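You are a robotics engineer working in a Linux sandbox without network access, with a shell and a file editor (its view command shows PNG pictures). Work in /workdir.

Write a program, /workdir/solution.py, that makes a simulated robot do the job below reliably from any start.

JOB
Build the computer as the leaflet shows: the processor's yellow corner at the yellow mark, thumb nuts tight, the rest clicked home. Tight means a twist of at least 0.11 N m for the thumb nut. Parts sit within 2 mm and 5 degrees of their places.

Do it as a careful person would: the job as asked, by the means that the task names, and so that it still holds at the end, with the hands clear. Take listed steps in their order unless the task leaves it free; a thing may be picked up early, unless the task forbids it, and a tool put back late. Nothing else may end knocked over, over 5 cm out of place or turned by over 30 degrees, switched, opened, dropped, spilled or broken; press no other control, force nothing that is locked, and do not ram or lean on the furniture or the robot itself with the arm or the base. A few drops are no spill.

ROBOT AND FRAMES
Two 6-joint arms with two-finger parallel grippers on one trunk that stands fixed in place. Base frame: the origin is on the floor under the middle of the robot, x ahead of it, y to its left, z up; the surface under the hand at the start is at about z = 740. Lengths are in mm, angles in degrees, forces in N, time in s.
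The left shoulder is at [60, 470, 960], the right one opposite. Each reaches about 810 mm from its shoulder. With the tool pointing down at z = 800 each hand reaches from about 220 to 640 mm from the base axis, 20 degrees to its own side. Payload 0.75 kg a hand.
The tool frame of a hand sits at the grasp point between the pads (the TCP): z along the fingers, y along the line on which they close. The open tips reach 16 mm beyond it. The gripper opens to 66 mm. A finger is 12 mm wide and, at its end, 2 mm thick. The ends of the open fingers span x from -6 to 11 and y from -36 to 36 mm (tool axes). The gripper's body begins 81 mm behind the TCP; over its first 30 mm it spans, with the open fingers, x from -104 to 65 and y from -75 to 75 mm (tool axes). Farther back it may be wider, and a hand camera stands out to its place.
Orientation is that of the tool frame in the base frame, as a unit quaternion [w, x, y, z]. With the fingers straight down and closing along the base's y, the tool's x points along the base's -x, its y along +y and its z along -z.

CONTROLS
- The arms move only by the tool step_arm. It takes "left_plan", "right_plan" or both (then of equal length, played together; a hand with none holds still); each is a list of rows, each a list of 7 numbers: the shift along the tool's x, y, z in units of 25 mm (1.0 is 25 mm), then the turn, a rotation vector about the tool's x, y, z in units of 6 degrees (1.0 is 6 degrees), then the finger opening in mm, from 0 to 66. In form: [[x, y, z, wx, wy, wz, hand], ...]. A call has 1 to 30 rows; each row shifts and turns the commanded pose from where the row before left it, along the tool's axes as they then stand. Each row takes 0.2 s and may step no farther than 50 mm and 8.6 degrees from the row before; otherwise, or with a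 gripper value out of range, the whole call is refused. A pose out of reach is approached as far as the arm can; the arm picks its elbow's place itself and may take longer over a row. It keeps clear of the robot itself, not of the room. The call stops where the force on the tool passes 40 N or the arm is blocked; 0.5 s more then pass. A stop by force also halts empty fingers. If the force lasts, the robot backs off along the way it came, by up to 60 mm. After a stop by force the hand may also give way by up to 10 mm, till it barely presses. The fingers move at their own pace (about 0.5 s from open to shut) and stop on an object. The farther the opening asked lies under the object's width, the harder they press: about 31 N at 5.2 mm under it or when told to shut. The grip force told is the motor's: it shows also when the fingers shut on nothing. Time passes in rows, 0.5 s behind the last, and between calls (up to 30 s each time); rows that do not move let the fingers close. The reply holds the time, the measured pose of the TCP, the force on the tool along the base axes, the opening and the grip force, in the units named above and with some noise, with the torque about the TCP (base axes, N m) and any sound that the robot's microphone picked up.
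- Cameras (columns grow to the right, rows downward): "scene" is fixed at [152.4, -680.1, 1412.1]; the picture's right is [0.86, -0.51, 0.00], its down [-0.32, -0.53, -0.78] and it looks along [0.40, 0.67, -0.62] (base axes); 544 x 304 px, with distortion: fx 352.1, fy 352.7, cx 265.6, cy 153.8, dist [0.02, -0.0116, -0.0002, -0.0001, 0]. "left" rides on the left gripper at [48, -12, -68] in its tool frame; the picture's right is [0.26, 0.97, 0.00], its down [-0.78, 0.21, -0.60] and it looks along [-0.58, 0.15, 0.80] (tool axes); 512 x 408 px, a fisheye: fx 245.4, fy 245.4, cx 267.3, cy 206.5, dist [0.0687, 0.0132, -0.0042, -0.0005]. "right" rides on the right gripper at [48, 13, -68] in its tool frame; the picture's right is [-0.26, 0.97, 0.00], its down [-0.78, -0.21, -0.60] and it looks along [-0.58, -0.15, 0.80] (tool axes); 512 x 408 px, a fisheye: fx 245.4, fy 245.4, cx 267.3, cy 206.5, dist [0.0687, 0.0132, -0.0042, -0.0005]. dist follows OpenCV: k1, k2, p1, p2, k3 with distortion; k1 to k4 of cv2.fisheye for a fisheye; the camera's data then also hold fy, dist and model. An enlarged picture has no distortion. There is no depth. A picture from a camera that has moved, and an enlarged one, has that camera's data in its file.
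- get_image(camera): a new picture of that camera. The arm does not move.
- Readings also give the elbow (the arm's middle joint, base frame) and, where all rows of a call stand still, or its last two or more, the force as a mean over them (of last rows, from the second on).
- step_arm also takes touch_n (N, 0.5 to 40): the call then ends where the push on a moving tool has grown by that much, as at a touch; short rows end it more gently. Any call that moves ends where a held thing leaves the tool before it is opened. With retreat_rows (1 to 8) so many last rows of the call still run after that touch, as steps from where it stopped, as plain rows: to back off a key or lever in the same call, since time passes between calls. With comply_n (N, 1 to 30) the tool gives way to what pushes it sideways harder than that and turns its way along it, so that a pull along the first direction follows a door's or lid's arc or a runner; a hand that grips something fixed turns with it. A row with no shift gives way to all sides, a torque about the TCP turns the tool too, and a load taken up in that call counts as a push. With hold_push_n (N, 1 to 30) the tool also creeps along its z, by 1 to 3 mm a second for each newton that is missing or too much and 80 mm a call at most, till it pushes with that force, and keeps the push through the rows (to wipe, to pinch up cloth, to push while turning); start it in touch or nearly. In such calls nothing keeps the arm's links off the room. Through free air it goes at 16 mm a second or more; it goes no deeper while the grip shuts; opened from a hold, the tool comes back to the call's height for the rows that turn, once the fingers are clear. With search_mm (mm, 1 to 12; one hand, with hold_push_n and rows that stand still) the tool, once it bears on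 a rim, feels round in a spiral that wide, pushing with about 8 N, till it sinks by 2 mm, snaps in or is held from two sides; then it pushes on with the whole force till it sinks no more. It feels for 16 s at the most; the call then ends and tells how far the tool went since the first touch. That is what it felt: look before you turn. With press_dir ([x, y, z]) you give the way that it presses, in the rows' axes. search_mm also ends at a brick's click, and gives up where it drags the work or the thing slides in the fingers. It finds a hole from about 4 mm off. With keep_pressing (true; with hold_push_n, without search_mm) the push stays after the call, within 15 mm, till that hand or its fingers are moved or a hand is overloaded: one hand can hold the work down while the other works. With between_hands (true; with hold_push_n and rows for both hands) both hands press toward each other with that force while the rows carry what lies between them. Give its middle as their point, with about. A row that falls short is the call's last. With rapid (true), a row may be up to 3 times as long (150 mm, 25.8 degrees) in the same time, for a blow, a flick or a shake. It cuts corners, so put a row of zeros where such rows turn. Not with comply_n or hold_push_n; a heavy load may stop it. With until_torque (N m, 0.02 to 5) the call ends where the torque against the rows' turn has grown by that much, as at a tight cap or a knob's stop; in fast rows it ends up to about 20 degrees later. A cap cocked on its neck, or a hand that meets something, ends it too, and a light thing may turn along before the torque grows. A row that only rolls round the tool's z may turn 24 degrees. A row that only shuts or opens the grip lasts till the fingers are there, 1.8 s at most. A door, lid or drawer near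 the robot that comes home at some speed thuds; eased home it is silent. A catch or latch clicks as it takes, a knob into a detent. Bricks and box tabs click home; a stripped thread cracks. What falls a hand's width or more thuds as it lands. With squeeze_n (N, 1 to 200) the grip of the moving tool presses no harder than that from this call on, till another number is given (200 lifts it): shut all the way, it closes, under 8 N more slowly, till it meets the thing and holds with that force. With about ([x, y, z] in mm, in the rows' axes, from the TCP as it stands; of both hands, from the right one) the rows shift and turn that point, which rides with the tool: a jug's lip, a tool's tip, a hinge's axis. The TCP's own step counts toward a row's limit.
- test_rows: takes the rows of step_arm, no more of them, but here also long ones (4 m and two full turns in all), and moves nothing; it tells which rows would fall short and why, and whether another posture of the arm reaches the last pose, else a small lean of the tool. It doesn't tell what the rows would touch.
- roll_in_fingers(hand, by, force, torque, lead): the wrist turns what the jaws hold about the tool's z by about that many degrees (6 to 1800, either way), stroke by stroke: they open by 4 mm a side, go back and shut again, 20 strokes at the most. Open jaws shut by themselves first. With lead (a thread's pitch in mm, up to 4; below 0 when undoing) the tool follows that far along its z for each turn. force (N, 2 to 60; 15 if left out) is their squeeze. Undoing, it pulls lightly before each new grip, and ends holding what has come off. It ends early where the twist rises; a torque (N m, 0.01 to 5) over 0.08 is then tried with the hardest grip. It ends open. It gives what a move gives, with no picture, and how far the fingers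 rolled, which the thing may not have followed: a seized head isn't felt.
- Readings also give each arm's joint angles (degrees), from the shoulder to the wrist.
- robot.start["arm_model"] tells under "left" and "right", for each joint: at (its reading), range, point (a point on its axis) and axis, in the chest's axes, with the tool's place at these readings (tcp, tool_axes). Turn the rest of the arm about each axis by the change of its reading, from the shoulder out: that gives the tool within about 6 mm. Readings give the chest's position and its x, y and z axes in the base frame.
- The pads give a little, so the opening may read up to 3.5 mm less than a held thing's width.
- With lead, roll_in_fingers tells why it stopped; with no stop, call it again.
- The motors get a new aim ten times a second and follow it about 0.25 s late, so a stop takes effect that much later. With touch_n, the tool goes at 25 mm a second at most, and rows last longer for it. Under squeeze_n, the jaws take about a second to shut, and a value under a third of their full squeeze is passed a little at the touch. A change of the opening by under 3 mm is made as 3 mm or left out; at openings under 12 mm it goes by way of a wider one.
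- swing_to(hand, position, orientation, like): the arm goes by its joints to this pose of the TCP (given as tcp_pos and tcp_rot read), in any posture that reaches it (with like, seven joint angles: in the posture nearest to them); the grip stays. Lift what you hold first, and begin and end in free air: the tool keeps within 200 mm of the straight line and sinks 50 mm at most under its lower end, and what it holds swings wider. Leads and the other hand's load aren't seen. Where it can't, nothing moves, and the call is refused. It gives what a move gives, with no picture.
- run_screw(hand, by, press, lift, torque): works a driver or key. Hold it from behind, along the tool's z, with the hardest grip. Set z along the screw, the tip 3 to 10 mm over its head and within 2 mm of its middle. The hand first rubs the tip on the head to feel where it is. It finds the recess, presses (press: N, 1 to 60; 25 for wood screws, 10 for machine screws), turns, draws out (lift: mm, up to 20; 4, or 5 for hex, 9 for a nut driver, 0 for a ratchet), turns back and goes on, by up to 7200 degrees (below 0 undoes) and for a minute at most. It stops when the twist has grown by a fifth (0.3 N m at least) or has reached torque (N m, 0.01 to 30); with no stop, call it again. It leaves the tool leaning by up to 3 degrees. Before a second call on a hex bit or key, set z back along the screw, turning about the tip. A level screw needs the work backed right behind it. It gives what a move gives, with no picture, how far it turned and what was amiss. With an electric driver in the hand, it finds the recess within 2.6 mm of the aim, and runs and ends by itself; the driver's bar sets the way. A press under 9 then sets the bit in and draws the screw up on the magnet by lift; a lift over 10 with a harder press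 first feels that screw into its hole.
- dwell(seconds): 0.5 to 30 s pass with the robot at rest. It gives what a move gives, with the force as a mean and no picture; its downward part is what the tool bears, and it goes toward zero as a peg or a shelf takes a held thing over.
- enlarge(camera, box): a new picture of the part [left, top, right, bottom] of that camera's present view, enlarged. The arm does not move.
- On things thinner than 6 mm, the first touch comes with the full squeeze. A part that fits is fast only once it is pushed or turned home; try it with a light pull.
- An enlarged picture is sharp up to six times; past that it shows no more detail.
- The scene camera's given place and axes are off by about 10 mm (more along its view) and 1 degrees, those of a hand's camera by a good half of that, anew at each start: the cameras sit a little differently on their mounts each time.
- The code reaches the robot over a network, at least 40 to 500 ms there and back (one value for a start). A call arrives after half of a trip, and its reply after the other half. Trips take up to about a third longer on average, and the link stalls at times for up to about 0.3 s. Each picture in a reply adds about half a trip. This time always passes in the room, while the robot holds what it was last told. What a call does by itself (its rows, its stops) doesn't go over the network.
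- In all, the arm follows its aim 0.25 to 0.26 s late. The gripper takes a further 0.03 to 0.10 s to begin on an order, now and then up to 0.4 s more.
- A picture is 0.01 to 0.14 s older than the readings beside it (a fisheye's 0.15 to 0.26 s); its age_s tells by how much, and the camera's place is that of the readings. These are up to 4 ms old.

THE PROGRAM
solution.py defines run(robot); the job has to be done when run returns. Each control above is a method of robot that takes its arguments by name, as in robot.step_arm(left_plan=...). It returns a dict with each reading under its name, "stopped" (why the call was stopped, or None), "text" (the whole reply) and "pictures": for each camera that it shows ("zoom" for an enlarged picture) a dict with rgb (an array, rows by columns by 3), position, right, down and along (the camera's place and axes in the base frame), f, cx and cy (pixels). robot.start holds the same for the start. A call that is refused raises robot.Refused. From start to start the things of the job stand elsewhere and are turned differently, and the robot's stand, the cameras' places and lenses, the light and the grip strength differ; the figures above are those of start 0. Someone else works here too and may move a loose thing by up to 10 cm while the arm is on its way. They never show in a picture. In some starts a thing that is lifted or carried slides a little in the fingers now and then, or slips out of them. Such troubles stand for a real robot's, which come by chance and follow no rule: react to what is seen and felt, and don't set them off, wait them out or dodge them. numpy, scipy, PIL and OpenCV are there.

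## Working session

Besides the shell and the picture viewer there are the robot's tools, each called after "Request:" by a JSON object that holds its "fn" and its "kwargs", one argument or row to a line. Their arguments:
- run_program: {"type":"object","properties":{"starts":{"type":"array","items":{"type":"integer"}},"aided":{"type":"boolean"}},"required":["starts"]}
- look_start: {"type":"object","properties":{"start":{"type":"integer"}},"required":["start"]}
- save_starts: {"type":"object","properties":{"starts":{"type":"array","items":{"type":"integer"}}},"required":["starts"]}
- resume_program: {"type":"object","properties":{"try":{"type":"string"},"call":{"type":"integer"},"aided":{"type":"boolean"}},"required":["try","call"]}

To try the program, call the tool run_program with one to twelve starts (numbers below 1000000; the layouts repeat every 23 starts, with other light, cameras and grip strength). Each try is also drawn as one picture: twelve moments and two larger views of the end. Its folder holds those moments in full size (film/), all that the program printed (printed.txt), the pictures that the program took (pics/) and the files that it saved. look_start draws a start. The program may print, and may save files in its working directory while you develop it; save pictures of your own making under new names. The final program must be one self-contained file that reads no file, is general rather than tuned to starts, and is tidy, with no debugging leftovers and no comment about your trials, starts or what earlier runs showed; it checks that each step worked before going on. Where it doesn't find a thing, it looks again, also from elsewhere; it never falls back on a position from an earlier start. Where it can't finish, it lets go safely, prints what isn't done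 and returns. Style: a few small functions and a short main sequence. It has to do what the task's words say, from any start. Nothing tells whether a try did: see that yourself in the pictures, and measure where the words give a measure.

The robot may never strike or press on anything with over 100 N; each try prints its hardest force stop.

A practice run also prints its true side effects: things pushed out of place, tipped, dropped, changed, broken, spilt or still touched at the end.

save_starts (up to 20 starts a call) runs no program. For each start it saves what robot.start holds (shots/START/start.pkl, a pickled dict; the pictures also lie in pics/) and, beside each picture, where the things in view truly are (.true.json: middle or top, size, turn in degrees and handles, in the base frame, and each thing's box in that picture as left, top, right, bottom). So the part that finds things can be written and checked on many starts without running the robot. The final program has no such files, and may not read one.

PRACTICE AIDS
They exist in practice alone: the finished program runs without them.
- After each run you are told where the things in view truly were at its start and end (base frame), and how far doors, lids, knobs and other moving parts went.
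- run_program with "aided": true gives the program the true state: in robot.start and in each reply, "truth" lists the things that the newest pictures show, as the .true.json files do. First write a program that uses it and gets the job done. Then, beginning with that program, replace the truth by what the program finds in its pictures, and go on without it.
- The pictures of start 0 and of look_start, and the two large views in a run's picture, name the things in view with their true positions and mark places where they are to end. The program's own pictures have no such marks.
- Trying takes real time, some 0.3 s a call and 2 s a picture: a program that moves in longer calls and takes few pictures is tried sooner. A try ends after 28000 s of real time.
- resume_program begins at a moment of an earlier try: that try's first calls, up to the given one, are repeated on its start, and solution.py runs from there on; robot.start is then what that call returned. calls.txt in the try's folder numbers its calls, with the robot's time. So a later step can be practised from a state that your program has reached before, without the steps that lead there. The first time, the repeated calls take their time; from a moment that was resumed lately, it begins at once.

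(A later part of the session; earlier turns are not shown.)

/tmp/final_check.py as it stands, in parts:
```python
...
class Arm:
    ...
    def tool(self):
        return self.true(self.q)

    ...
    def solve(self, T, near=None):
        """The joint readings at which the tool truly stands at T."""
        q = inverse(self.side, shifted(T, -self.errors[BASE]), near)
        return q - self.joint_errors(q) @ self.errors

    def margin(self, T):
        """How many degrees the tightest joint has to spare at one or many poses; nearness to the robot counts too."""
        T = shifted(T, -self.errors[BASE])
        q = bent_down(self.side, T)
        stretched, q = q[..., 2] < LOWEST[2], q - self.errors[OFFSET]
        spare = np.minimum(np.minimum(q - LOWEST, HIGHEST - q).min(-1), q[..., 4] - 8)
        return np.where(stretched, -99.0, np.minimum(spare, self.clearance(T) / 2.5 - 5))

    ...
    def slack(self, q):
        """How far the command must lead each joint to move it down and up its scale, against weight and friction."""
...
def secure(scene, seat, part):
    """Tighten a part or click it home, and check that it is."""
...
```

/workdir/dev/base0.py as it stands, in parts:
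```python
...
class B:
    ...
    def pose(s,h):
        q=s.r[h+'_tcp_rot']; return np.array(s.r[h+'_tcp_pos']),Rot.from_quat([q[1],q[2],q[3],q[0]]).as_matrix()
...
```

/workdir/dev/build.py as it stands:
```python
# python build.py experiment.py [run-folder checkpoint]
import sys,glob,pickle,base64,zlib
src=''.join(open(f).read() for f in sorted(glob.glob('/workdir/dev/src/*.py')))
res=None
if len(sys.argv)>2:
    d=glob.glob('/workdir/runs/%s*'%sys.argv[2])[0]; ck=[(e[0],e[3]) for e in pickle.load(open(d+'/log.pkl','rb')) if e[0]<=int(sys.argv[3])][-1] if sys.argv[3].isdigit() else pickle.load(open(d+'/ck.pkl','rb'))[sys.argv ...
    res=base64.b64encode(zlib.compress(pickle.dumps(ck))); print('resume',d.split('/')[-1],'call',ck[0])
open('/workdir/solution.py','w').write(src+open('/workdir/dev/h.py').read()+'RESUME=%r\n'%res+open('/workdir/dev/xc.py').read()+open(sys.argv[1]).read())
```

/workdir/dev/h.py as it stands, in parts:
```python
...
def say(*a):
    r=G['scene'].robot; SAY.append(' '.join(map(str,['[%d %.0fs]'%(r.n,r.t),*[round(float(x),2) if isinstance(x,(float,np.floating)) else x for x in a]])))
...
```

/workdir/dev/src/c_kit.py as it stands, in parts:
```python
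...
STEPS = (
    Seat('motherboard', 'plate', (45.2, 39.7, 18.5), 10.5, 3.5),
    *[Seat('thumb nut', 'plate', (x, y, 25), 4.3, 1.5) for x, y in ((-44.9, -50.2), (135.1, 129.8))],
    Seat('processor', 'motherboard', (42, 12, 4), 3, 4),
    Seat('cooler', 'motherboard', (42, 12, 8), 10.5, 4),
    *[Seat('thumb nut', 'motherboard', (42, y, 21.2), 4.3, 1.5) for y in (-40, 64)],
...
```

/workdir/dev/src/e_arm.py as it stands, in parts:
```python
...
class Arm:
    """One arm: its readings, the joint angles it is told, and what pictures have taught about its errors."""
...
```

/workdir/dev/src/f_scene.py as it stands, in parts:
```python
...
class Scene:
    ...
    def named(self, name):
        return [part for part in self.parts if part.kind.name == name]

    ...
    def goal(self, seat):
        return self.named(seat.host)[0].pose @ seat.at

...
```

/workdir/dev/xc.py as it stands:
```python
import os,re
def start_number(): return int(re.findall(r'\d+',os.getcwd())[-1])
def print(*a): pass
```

Request:
{"fn": "resume_program", "kwargs": {
  "try": "059_start481",
  "call": 405
}}

```text
start 481: the program ran to its end; ended at 1004 s after 25 calls; force stops 0; side effects: none; picture: runs/060_start481/film.png
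truly, at the start (base frame, mm): green motherboard middle [550.0, 220.0, 775.0], turned -90.0 degrees; processor middle [385.0, 140.0, 760.0], turned -90.0 degrees; copper cooler middle [385.0, 260.0, 766.0], turned -90.0 degrees; thumb nut middle [380.0, 65.0, 769.0], turned -90.0 degrees; thumb nut middle [383.0, -12.0, 756.0], turned -127.0 degrees; thumb nut middle [305.0, -37.0, 748.0], turned 152.0 degrees; thumb nut middle [311.0, -135.0, 752.0], turned -142.0 degrees; cooler fan middle [380.0, -160.0, 755.0], turned -90.0 degrees; purple heat sink middle [326.0, -274.0, 755.0], turned 176.0 degrees; memory stick middle [590.0, -265.0, 768.0], turned -90.0 degrees; memory stick middle [590.0, -310.0, 768.0], turned -90.0 degrees; graphics card middle [480.0, -388.0, 787.0], turned -90.0 degrees; sound card middle [415.0, -391.0, 780.0], turned -90.0 degrees; teal drive middle [610.0, -370.0, 798.0], turned -90.0 degrees; teal drive middle [610.0, -430.0, 798.0], turned -90.0 degrees; green power button middle [360.0, -360.0, 761.0], turned -90.0 degrees
truly, at the end (base frame, mm): green motherboard middle [540.0, 8.0, 781.0], turned -79.0 degrees; processor middle [385.0, 140.0, 760.0], turned -90.0 degrees; copper cooler middle [385.0, 260.0, 766.0], turned -90.0 degrees; thumb nut middle [656.0, 92.0, 769.0], turned -65.0 degrees; thumb nut middle [381.0, -11.0, 756.0], turned 166.0 degrees; thumb nut middle [468.0, -97.0, 789.0], turned 150.0 degrees; thumb nut middle [310.0, -134.0, 752.0], turned 157.0 degrees; cooler fan middle [380.0, -160.0, 755.0], turned -90.0 degrees; purple heat sink middle [326.0, -274.0, 755.0], turned 176.0 degrees; memory stick middle [590.0, -265.0, 768.0], turned -90.0 degrees; memory stick middle [590.0, -310.0, 768.0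], turned -90.0 degrees; graphics card middle [480.0, -387.0, 787.0], turned -90.0 degrees; sound card middle [415.0, -390.0, 780.0], turned -90.0 degrees; teal drive middle [610.0, -370.0, 798.0], turned -90.0 degrees; teal drive middle [610.0, -430.0, 798.0], turned -90.0 degrees; green power button middle [360.0, -360.0, 761.0], turned -90.0 degrees
Traceback (most recent call last):
  File "solution.py", line 2115, in stroke
    raise Trouble('the thumb nut is not on its stud')
<run_path>.Trouble: the thumb nut is not on its stud
```

```bash
cd /workdir/dev; cut -c1-260 /workdir/runs/060_start481/say.txt | sed 's/  */ /g'
```

```text
[405 0s] strokes left 119 35.0 4.7
[405 0s] travel left None 98.75 112.1 97.1
[406 958s] left step_arm 1 q [-32.57 55.04 42.54 -2.94 60.96 -0.32] aim-q [-0.13 -2.53 -0.73 0.04 -0.39 -0.34] mid [-0.14 -1.74 0.2 0.18 -0.49 -0.37] F [ 1.1 -0.1 -1.6] 32.1 tcp [106.1 187.13 102.34]
[407 958s] left swing_to 0 q [-32.61 54.97 42.91 -2.93 60.52 -0.31] aim-q [-0.09 -2.45 -1.1 0.04 0.05 -0.34] mid [-0.14 -1.76 0.11 0.18 -0.5 -0.37] F [ 2.8 -1.7 0.1] 32.1 tcp [105.96 186.74 101.3 ]
[408 961s] left step_arm 9 q [-33.28 44.55 68.65 1.3 28.21 -9. ] aim-q [-0.35 -0.47 -0.14 0.08 -0.43 -0.17] mid [-0.09 -1.68 -0.18 0.13 -0.54 -0.22] F [0.8 0.1 0.4] 32.1 tcp [109.35 184.54 99.46]
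[411 962s] locate left 3 True 1.3 0.77 429 0.95
[411 962s] locate left 1 True 1.3 0.86 156 4.42
[412 966s] left step_arm 8 q [-33.4 46.95 69.66 1.78 24.93 -9.63] aim-q [-0.27 -0.39 -0.58 -0.04 0.01 0.11] mid [-0.08 -1.6 -0.24 0.1 -0.49 -0.16] F [-0.1 1.2 1. ] 32.1 tcp [108.44 184.16 72.55]
[412 966s] sweep [-42.41 65.99 31.81 31.36 68.34 -79.11] 3.0313544847839324 [109.58 181. 71.8 ]
[412 966s] sweep [-41.82 60.53 42.73 31.49 59.61 -75.79] 8.490073390489002 [109.42 181.39 71.8 ]
[412 966s] sweep [-41.05 56.75 50.28 31.12 52.28 -71.04] 12.27462928285945 [109.31 181.8 71.8 ]
[412 966s] sweep [-40.1 53.85 56.05 30.01 45.72 -65.1 ] 15.176658746624568 [109.24 182.21 71.8 ]
[412 966s] sweep [-38.98 51.58 60.55 27.87 39.81 -57.8 ] 17.44658184740328 [109.23 182.63 71.8 ]
[412 966s] sweep [-37.72 49.83 64.01 24.26 34.61 -48.81] 19.192920575870104 [109.27 183.05 71.8 ]
[412 966s] sweep [-36.33 48.56 66.54 18.76 30.3 -37.74] 20.468499054934128 [109.37 183.46 71.8 ]
[412 966s] sweep [-34.85 47.72 68.18 11.07 27.16 -24.37] 19.066956518752992 [109.51 183.86 71.8 ]
[412 966s] sweep [-33.31 47.32 68.97 1.5 25.53 -9.05] 17.432612032689217 [109.69 184.23 71.8 ]
[412 966s] sweep [-31.75 47.35 68.92 -8.78 25.63 6.99] 17.54142606472802 [109.92 184.58 71.8 ]
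[412 966s] sweep [-30.22 47.8 68.02 -18.17 27.47 22.13] 19.376081231805944 [110.2 184.9 71.8]
[412 966s] sweep [-28.74 48.69 66.28 -25.59 30.77 35.22] 20.337017732713434 [110.51 185.19 71.8 ]
[412 966s] sweep [-27.37 50.02 63.64 -30.85 35.21 46.01] 19.005790796676898 [110.85 185.43 71.8 ]
[412 966s] sweep [-26.12 51.82 60.06 -34.25 40.5 54.77] 17.19912816785512 [111.22 185.63 71.8 ]
[412 966s] sweep [-25.03 54.16 55.42 -36.25 46.48 61.89] 14.859531816223992 [111.61 185.78 71.8 ]
[412 966s] sweep [-24.1 57.16 49.47 -37.25 53.13 67.68] 11.867834588155247 [112.02 185.89 71.8 ]
[412 966s] sweep [-23.35 61.08 41.64 -37.55 60.58 72.28] 7.94257725445685 [112.43 185.94 71.8 ]
[413 970s] left step_arm 13 q [-42.5 65.84 32.78 31.32 68.35 -78.94] aim-q [-0.27 -0.47 -1.53 0.26 0.11 -0.63] mid [-0.08 -1.51 -0.3 0.37 -0.05 -0.16] F [-5.2 4.4 1.3] 32.1 tcp [106.17 182.39 67.48]
[414 971s] left swing_to 0 q [-42.5 66.03 32.09 31.31 68.55 -78.82] aim-q [-0.27 -0.66 -0.84 0.28 -0.1 -0.75] mid [-0.07 -1.49 -0.47 0.33 -0.05 -0.19] F [ 2.1 -1.7 -0.4] 32.1 tcp [107.15 181.48 69.22]
[414 971s] start [ 2.52 -0.56 2.6 ]
[415 972s] left step_arm 2 q [-42.49 65.15 30.1 31.51 69.24 -79.23] aim-q [ 0.32 -1.21 0.8 0.37 -1.25 -0.27] mid [-0.04 -1.52 -0.49 0.34 -0.1 -0.11] F [-3.3 5.7 0.1] 32.1 tcp [112.75 177.74 90.95]
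[416 973s] left step_arm 2 q [-42.48 65.18 30.65 31.31 68.97 -78.52] aim-q [ 0.35 0.21 1.36 0.27 -1.15 -0.35] mid [-0.02 -1.51 -0.04 0.33 -0.27 -0.09] F [-8.5 7.4 3.4] 32.1 tcp [111.59 178.04 87.08]
[417 974s] left step_arm 2 q [-42.48 65.88 31.42 31.33 68.25 -79.11] aim-q [ 0.37 -0.2 0.98 0.56 -0.55 -0.47] mid [-0.01 -1.37 0.17 0.35 -0.38 -0.19] F [-1.2 0.9 1. ] 32.1 tcp [110.03 179.05 75.11]
[418 976s] left step_arm 1 q [-42.46 66.15 32.41 31.4 67.85 -79.23] aim-q [ 0.46 -0.92 0.54 0.5 -0.3 -0.31] mid [ 0.01 -1.34 0.19 0.36 -0.37 -0.18] F [ 0.3 -0.5 1.8] 32.1 tcp [108. 181.13 66.48]
[419 977s] left step_arm 2 q [-42.36 65.67 32.08 31.5 68.12 -78.84] aim-q [ 0.34 -2.08 -0.59 0.37 -0.04 -0.1 ] mid [ 0.03 -1.45 0.17 0.36 -0.34 -0.15] F [-1.4 1. 0.2] 32.1 tcp [110.01 181.35 73.9 ]
[420 978s] left step_arm 1 q [-42.38 66.07 33.13 32. 67.35 -79.93] aim-q [-0.39 -2.59 -0.28 0.33 0.06 -0.41] mid [ 0.03 -1.39 0.12 0.36 -0.31 -0.2 ] F [ 5.1 -4.1 -1.4] 32.1 tcp [108.94 183.18 64.5 ]
[421 984s] left step_arm 24 q [-23.19 60.47 42.62 -37.61 60.04 72.38] aim-q [ 0.23 -0.53 -1.38 -0.46 0.34 0.11] mid [ 0.02 -1.82 -0.06 -0.37 -0.19 -0.18] F [-4.4 2.7 0. ] 16.2 tcp [112.36 187.83 72.98]
[421 984s] [ 0.05 -1.88 -1.19] [ 0. -0.01 0.02] [-4.4 2.7 0. ] 16.2
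[422 990s] left step_arm 24 q [-42.38 65. 33.71 31.22 67.61 -79.61] aim-q [-0.34 -0.22 -2.31 0.36 0.6 0.03] mid [ 0.02 -1.81 -0.04 0.32 -0.18 -0.18] F [-4.2 3.8 0.6] 32.1 tcp [107.17 182.11 71.44]
[423 991s] left swing_to 0 q [-42.36 65.45 33.59 31.21 67.51 -79.39] aim-q [-0.35 -0.67 -2.19 0.37 0.7 -0.2 ] mid [ 0.02 -1.63 -0.38 0.3 -0.07 -0.09] F [ 3.4 -3.3 -1.1] 32.1 tcp [106.97 182.41 67.16]
[423 991s] start [ 2.71 -1.42 4.41]
[424 992s] left step_arm 2 q [-42.41 65.12 29.93 31.35 69.5 -78.4 ] aim-q [-0.2 0.11 0.89 0.52 -1.2 -0.47] mid [ 0.01 -1.6 -0.43 0.32 -0.11 -0.06] F [-8.4 7.1 1.8] 32.1 tcp [112.91 178.5 91.92]
[425 993s] left step_arm 2 q [-42.39 65.67 30.93 31.53 68.65 -79.1 ] aim-q [-0. -0.13 1.26 0.35 -1.07 -0.51] mid [ 0.01 -1.44 0.03 0.33 -0.48 -0.2 ] F [-4.9 5.2 1.4] 32.1 tcp [111.76 179.79 80.5 ]
[426 994s] left step_arm 2 q [-42.38 65.65 30.84 31.09 68.68 -79.01] aim-q [ 0.01 0.01 1.6 0.49 -1.18 -0.59] mid [ 0.01 -1.38 0.17 0.33 -0.56 -0.2 ] F [-4.4 4. 2.4] 32.1 tcp [111.08 178.9 80.4 ]
[427 996s] left step_arm 2 q [-42.39 65.96 32.62 31.3 67.75 -79.1 ] aim-q [-0.02 -0.17 -0.17 0.64 -0.33 -0.52] mid [ 0.01 -1.3 0.17 0.38 -0.62 -0.22] F [-6.1 5.4 2.5] 32.1 tcp [108.16 181.41 67.24]
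[428 997s] left step_arm 2 q [-42.4 65.76 31.63 31.31 68.18 -79.3 ] aim-q [ 0.07 0.04 -0.17 0.65 -0.31 -0.32] mid [ 0.01 -1.3 0.02 0.4 -0.53 -0.22] F [-3.8 4. 1.8] 32.1 tcp [110.21 179.81 75.1 ]
[429 998s] left step_arm 1 q [-42.4 66.12 32.43 31.51 67.58 -79.93] aim-q [-0.08 -0.65 0.21 0.66 -0.35 -0.32] mid [ 0.01 -1.25 0.05 0.42 -0.51 -0.22] F [ 0.4 -0.8 0.6] 32.1 tcp [109.1 181.07 67.03]
[430 1004s] left step_arm 24 q [-23.34 61.5 42.52 -37.62 60.07 72.19] aim-q [ 0.33 -0.62 -1.15 -0.35 0.02 0.32] mid [ 0.01 -1.34 0.02 -0.26 -0.45 -0.18] F [-4.3 1.6 0.7] 0.0 tcp [109.36 187.34 62.08]
[430 1004s] [ 3.23 -1.46 9.49] [ 0.03 -0.02 0.02] [-4.3 1.6 0.7] 0.0
Traceback (most recent call last):
 File "solution.py", line 2474, in run
 experiment(G['scene'])
 ~~~~~~~~~~^^^^^^^^^^^^
 File "solution.py", line 2499, in experiment
 secure(scene,seat,nut)
 ~~~~~~^^^^^^^^^^^^^^^^
 File "solution.py", line 2336, in secure
 arm, tight, left = screw(scene, part, goal, np.clip(misfit(part, goal)[1] + 1.5, 0, RUN), host)
 ~~~~~^^^^^^^^^^^^^^^^^^^^^^^^^^^^^^^^^^^^^^^^^^^^^^^^^^^^^^^^^^^^^^^^^^^^^^^
 File "solution.py", line 2129, in screw
 torque = stroke(arm, [shifted(tool, max(0, height) * Z) for tool in sweep], len(stiff) < 2)
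 File "solution.py", line 2497, in st
 return olds(arm,sweep,careful)
 File "solution.py", line 2115, in stroke
 raise Trouble('the thumb nut is not on its stud')
<run_path>.Trouble: the thumb nut is not on its stud

[430 1004s] end
```

View /workdir/runs/060_start481/film.png

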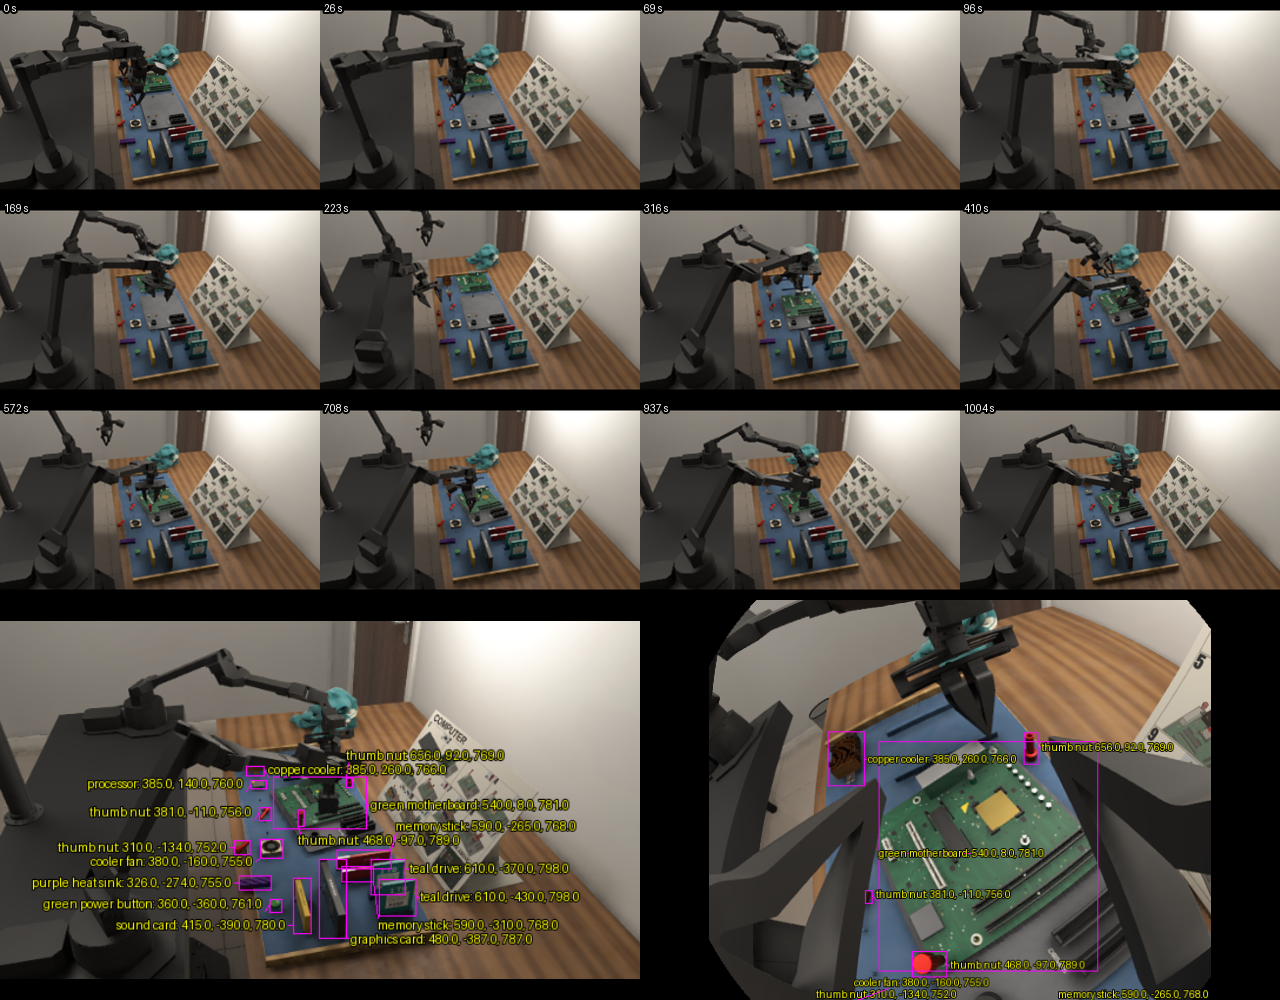

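```bash
cd /workdir/dev; cat > t109.py <<'E'
import glob,re,sys,numpy as np
np.set_printoptions(precision=1,suppress=True,linewidth=200)
def vec(s): return np.array(s.split(),float)
for d in sorted(glob.glob('/workdir/runs/%s_start*'%sys.argv[1])):
    cur=None
    for l in open(d+'/say.txt'):
        m=re.match(r'\[(\d+) \d+s\] (.*)',l)
        if not m: continue
        t=m[2]
        if t.startswith('strokes'): cur=dict(h=t,c=m[1],m=[],s=[],f=[])
        elif cur is not None:
            v=re.findall(r'\[([^\]]*)\]',t)
            if t.startswith('[') and len(v)==3: cur['m'].append(vec(v[0])); cur['f'].append(vec(v[2]))
            elif t.startswith(' start'): cur['s'].append(vec(v[0]))
            elif t.startswith('build') or t.startswith('TROUBLE'):
                M=np.array(cur['m']); S=np.array(cur['s'])
                if len(M): print(d[-3:],cur['c'].rjust(4),cur['h'][8:].ljust(22),len(M),'first',M[0],'mid',M[len(M)//2],'last',M[-1],'maxstart',np.abs(S).max(0),'|',vec(v[0])[[0,1,5]] if t.startswith('build') else t[:30])
                cur=None
E
python t109.py 059
```

```text
460  276 right 182 0.0 4.7      22 first [1.2 0.8 0.5] mid [-0.8  1.2  1.3] last [-0.7  1.1  1.5] maxstart [2.  2.8 5.7] | [-0.2 -0.6  0.3]
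460  433 left 112 45.0 4.7      25 first [ 0.2 -0.6  1.9] mid [ 0.2 -0.3  0. ] last [ 0.   0.2 -0.5] maxstart [1.4 1.9 2.3] | [ 0.4 -0.3 -0. ]
460  755 left 84 45.0 4.7       32 first [-0.4  0.6 -1. ] mid [-0.6  0.1 -2.2] last [-0.7  0.8 -0.8] maxstart [1.6 1.6 3.1] | [ 1.3 -0.  -0. ]
460  952 left 140 35.0 4.7      21 first [-0.2  0.4  1.8] mid [0.8 0.3 1. ] last [1.1 1.8 0.7] maxstart [1.2 1.9 1.4] | [-1.   1.2  0.4]
464  254 right 182 0.0 4.7      16 first [-0.5  0.8 -1. ] mid [-0.3  1.1  0.8] last [-0.8  1.4  1.6] maxstart [2.5 1.9 5. ] | [-0.5 -0.6  0.2]
464  398 left 119 35.0 4.7      23 first [-0.5 -0.5  0.8] mid [-0.1 -1.3  0.9] last [0.1 0.2 1.2] maxstart [2.3 2.2 2.6] | [-0.2  0.9  0.6]
464  711 left 98 45.0 4.7       29 first [-0.4  0.9 -1. ] mid [-0.7 -0.4 -1.4] last [-0.8  0.2  0.9] maxstart [2.  1.8 3.4] | [0.3 0.3 0.2]
464  890 left 147 35.0 4.7      19 first [-0.5 -0.6  2.1] mid [ 0.3 -0.9  1.7] last [1.8 1.5 1.4] maxstart [1.4 1.8 1.9] | [-0.8  0.8  0.6]
466  330 right 182 0.0 4.7      16 first [ 0.6  0.1 -1.1] mid [ 1.4  0.8 -0. ] last [0.7 0.8 2.8] maxstart [2.2 2.4 6. ] | [-0.2 -0.7  0.3]
466  499 left 112 35.0 4.7      25 first [ 1.2 -0.8  1.3] mid [ 0.3 -1.   0.9] last [-0.4  0.8 -2.4] maxstart [1.7 3.  9. ] | [ 0.  -0.5 -0.2]
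466  974 left 98 45.0 4.7       28 first [-0.9 -1.  -2.1] mid [-0.9 -2.5  0.7] last [-1.1  1.3 -0.8] maxstart [1.9 2.  6.5] | [0.1 0.5 0. ]
466 1230 left 147 35.0 4.7      19 first [-1.6 -1.7  1.2] mid [-1.1 -0.4  0.5] last [0.2 2.  0.1] maxstart [2.  2.5 3.4] | [-0.1  0.5  0.4]
467  320 right 182 0.0 4.7      16 first [-0.1  1.2  1.8] mid [-0.7  0.9  2. ] last [-0.8  0.9  1.2] maxstart [1.8 1.3 2.9] | [ 0.   0.3 -0.1]
467  478 left 98 45.0 4.7       19 first [ 0.4  0.4 -0.9] mid [ 2.3  1.9 -0.2] last [-3.2 -1.  -0.4] maxstart [2.8 5.  7.3] | TROUBLE the thumb nut is not o
467  584 left 70 45.0 2.4       18 first [0.5 0.1 0.9] mid [2.6 3.9 1.1] last [3.2 4.6 0.3] maxstart [2.  2.6 6.6] | [-0.4  2.4  0.6]
469  334 right 161 25.0 4.7     22 first [-0.8  1.6  1.6] mid [0.2 0.9 2.2] last [-1.2  1.8  0.9] maxstart [2.8 2.3 4.1] | [-0.2 -0.5 -0.1]
469  517 left 126 35.0 4.7      23 first [-1.1 -0.2 -1.1] mid [-1.2 -1.1 -1.3] last [-1.  -0.7 -1.1] maxstart [1.8 1.8 3.1] | [1.  0.8 0.5]
469  850 left 91 45.0 4.7       30 first [-1.1 -0.7 -1. ] mid [-1.3 -1.3 -1.5] last [-1.8  0.9 -1.2] maxstart [2.9 1.9 5.5] | [0.5 0.1 0.1]
469 1101 left 147 35.0 4.7      19 first [-1.2  1.  -1.1] mid [-0.8 -0.2 -0.8] last [-0.2 -0.  -0.7] maxstart [1.  2.2 4.2] | [1.  2.3 0.9]
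471  259 right 182 0.0 4.7      16 first [-0.2  0.4  0. ] mid [0.6 0.6 1.5] last [0.5 0.7 1.6] maxstart [1.7 2.2 5.4] | [ 0.7  0.  -0.2]
471  414 left 112 35.0 4.7      26 first [ 0.9 -0.4  1.4] mid [ 0.5  0.3 -0.1] last [0.6 1.6 0.5] maxstart [2.1 2.5 6.7] | [0.2 0.5 0.1]
471  735 left 98 45.0 4.7       29 first [-0.6 -1.9  2.7] mid [-0.7 -0.9 -0.8] last [-0.8 -1.   3.6] maxstart [1.5 1.9 4.5] | [ 0.5 -0.2  0.1]
471  953 left 147 35.0 4.7      19 first [-0.8 -0.9  2.1] mid [-0.7 -1.5  0.5] last [ 0.1 -1.3  0.7] maxstart [1.7 3.  3.4] | [0.1 0.8 0.5]
472  255 right 182 0.0 4.7      20 first [-0.6  0.4 -0. ] mid [-1.4  0.8  1.8] last [-0.7  1.5  2.4] maxstart [1.2 1.7 2.3] | [-0.5 -0.5  0.1]
472  399 left 112 35.0 4.7      25 first [ 0.7 -0.1  2.5] mid [ 0.6 -0.7  0.3] last [0.3 1.3 1. ] maxstart [1.8 2.9 4.2] | [-0.2  0.1  0.1]
472  753 left 98 45.0 4.7       28 first [0.6 0.8 1.2] mid [1.  0.4 0. ] last [1.  0.8 3.1] maxstart [2.2 1.2 4.5] | [-0.4  1.   0.2]
472  956 left 147 35.0 4.7      19 first [0.2 0.8 1.6] mid [1.2 0.5 2.5] last [2.8 3.9 1.6] maxstart [1.5 1.8 2.1] | [-1.   1.2  0. ]
473  232 right 182 0.0 4.7      22 first [-0.4  0.2  1.8] mid [0.8 0.8 1. ] last [0.2 1.2 2. ] maxstart [2.4 3.2 3. ] | [1.2 0.9 0.2]
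473  425 left 98 45.0 4.7       30 first [ 0.3  0.2 -0.3] mid [ 0.5 -1.8  1.8] last [ 0.2 -0.9  2. ] maxstart [1.3 2.8 1.3] | [0.  0.  0.1]
473  803 left 84 45.0 4.7       43 first [-0.6 -0.3  0.3] mid [-0.8 -1.6  0.6] last [-1.5  2.3 -1.5] maxstart [2.5 2.1 5. ] | [0.2 1.5 0.3]
473 1100 left 126 35.0 4.7      26 first [-1.2 -1.9  3.1] mid [-0.5 -2.2  0.6] last [0.2 0.3 1.1] maxstart [1.4 0.8 3.8] | [-0.8  2.1  0.3]
475  269 right 182 0.0 4.7      16 first [-0.6  0.  -0.5] mid [-0.1  0.6  1.6] last [-1.5  0.7  2. ] maxstart [2.2 2.7 7.4] | [ 0.2 -0.7 -0. ]
475  445 left 112 35.0 4.7      24 first [-0.1 -1.  -0.9] mid [-0.2 -1.6 -0.1] last [-1.3  0.5 -1.2] maxstart [1.6 2.3 2.4] | [ 0.9 -0.1  0. ]
475  762 left 98 45.0 4.7       30 first [-0.8 -0.8  1.1] mid [-0.8 -0.6 -0.2] last [-0.9  0.5 -0.2] maxstart [1.2 1.5 2.4] | [-0.6  2.4  0.3]
475  953 left 154 35.0 4.7      18 first [-0.8 -0.6  0.8] mid [ 0.5 -0.1 -0.6] last [ 1.2  3.1 -0.1] maxstart [1.4 1.9 3.1] | [-0.9  1.5  0.7]
479  223 right 161 25.0 4.7     20 first [ 0.1 -0.3  3.1] mid [ 1.5 -0.5 -0. ] last [-0.5  1.   0.5] maxstart [3.  1.4 3. ] | [-0.4 -1.2  0.1]
479  387 left 112 45.0 4.7      24 first [ 0.8 -1.1  1.5] mid [ 2.5 -0.6  1.7] last [2.1 2.8 1.9] maxstart [1.6 1.8 3.8] | [-1.5  0.1  0.3]
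479  702 left 77 45.0 4.7       35 first [ 0.2 -0.5  1.2] mid [-0.3 -1.2  0.3] last [-1.1  1.2 -1.2] maxstart [1.4 2.  4.7] | [0.2 0.9 0.2]
479  906 left 133 35.0 4.7      21 first [ 0.4 -0.4  1.4] mid [ 1.4 -0.4  2.3] last [1.6 3.1 1.2] maxstart [1.5 1.9 5.8] | [-0.8  1.1  0.6]
481  262 right 182 0.0 4.7      18 first [ 0.6  0.7 -0.9] mid [1.5 0.7 1.8] last [-0.5  0.9  1.3] maxstart [1.5 1.8 2.9] | [0.5 0.9 0. ]
481  405 left 119 35.0 4.7      3 first [-0.7 -2.2  7.5] mid [-2.3 -3.7  6.7] last [-0.5  0.7  6.8] maxstart [ 4.5 16.8 13.6] | TROUBLE the thumb nut is not o
481  463 left 84 45.0 4.7       29 first [3.  0.1 1.3] mid [3.5 2.5 1.5] last [3.8 5.7 0.5] maxstart [1.8 1.9 3.1] | [-0.2  0.6  0.4]
482  309 left 182 0.0 4.7       20 first [-0.1  2.   0.3] mid [-0.4  1.4  1. ] last [ 1.1 -0.6  2.2] maxstart [1.  3.8 6.3] | [0. 0. 0.]
482  496 left 112 35.0 4.7      27 first [-0.   1.   0.8] mid [0.9 0.3 0.1] last [ 1.  -0.6  1.9] maxstart [2.6 2.1 6. ] | [-0.2  0.7  0.3]
482  832 left 126 45.0 4.7      25 first [ 0.4 -0.3  0.6] mid [ 1.  -0.3  0.2] last [1.2 0.1 1.5] maxstart [ 2.   1.9 11.6] | [-0.8  1.2  0.2]
482 1092 left 182 15.0 4.7      17 first [-0.1  0.2  0.3] mid [ 1.2 -1.4  0.7] last [ 2.   1.9 -0. ] maxstart [2.2 1.2 5.2] | [-0.6  0.8  0.3]
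```

```bash
cd /workdir/dev; cat > x18.py <<'E'
def experiment(scene):
    seat=STEPS[2]
    nut=min((p for p in scene.named('thumb nut') if not p.fitted),key=lambda p:np.linalg.norm(p.pose[:3,3]-scene.goal(seat)[:3,3]))
    old=Arm.call
    def call(self,control,**a):
        try: old(self,control,**a)
        finally:
            if control in('step_arm','swing_to'): say('   ',self.side,control,len(a.get(self.side+'_plan',[])),'q',self.q,'aim-q',self.aim-self.q,'mid',self.slack(self.q).mean(0),'F',self.force,self.width,'tcp',self.tool[:3,3])
    Arm.call=call
    n=[0]; olds=stroke
    def st(arm,sweep,careful):
        n[0]+=1
        if n[0]==1:
            for T in sweep: say('sweep',arm.solve(T),arm.margin(T),T[:3,3])
        if n[0]%3==1:
            scene.robot.get_image(camera='scene'); say('TRUE',[(t['name'],t.get('middle'),t.get('turn')) if 0 else str(t)[:150] for t in scene.robot.truth if 'mother' in str(t) or 'nut' in str(t) and t.get('middle',[0,0,0])[2]>780])
        return olds(arm,sweep,careful)
    globals()['stroke']=st
    secure(scene,seat,nut)
T0=time.time()
LAST=16; WALL=1500
E
python build.py x18.py 059_start467 478
```

```text
resume 059_start467 call 478
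```

Request:
{"fn": "resume_program", "kwargs": {
  "try": "059_start467",
  "call": 478,
  "aided": true
}}

```text
start 467: the program ran to its end; ended at 1313 s after 56 calls; force stops 0; side effects: pc nut0 is still touched; picture: runs/061_start467/film.png
truly, at the start (base frame, mm): green motherboard middle [600.0, 220.0, 775.0], turned -90.0 degrees; processor middle [435.0, 140.0, 760.0], turned -90.0 degrees; copper cooler middle [435.0, 260.0, 766.0], turned -90.0 degrees; thumb nut middle [340.0, 75.0, 748.0], turned -114.0 degrees; thumb nut middle [399.0, 12.0, 756.0], turned 172.0 degrees; thumb nut middle [347.0, -19.0, 748.0], turned -172.0 degrees; thumb nut middle [354.0, -112.0, 748.0], turned 145.0 degrees; cooler fan middle [430.0, -160.0, 755.0], turned -90.0 degrees; purple heat sink middle [415.0, -255.0, 755.0], turned -90.0 degrees; memory stick middle [640.0, -265.0, 768.0], turned -90.0 degrees; memory stick middle [640.0, -310.0, 768.0], turned -90.0 degrees; graphics card middle [530.0, -387.0, 787.0], turned -90.0 degrees; sound card middle [465.0, -391.0, 780.0], turned -90.0 degrees; teal drive middle [660.0, -370.0, 798.0], turned -90.0 degrees; teal drive middle [660.0, -430.0, 798.0], turned -90.0 degrees; green power button middle [410.0, -360.0, 761.0], turned -90.0 degrees
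truly, at the end (base frame, mm): green motherboard middle [563.0, -23.0, 781.0], turned -70.0 degrees; processor middle [435.0, 140.0, 760.0], turned -90.0 degrees; copper cooler middle [435.0, 260.0, 766.0], turned -90.0 degrees; thumb nut middle [617.0, 92.0, 792.0], turned -158.0 degrees; thumb nut middle [510.0, -139.0, 789.0], turned 144.0 degrees; thumb nut middle [354.0, -112.0, 748.0], turned 145.0 degrees; cooler fan middle [430.0, -160.0, 755.0], turned -90.0 degrees; purple heat sink middle [415.0, -255.0, 755.0], turned -90.0 degrees; memory stick middle [640.0, -265.0, 768.0], turned -90.0 degrees; memory stick middle [640.0, -310.0, 768.0], turned -90.0 degrees; graphics card middle [530.0, -387.0, 787.0], turned -90.0 degrees; sound card middle [465.0, -391.0, 780.0], turned -90.0 degrees; teal drive middle [660.0, -370.0, 798.0], turned -90.0 degrees; teal drive middle [660.0, -430.0, 798.0], turned -90.0 degrees; green power button middle [410.0, -360.0, 761.0], turned -90.0 degrees; computer frame middle [577.0, -61.0, 764.0], turned -70.0 degrees
Traceback (most recent call last):
  File "solution.py", line 2115, in stroke
    raise Trouble('the thumb nut is not on its stud')
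<run_path>.Trouble: the thumb nut is not on its stud
```

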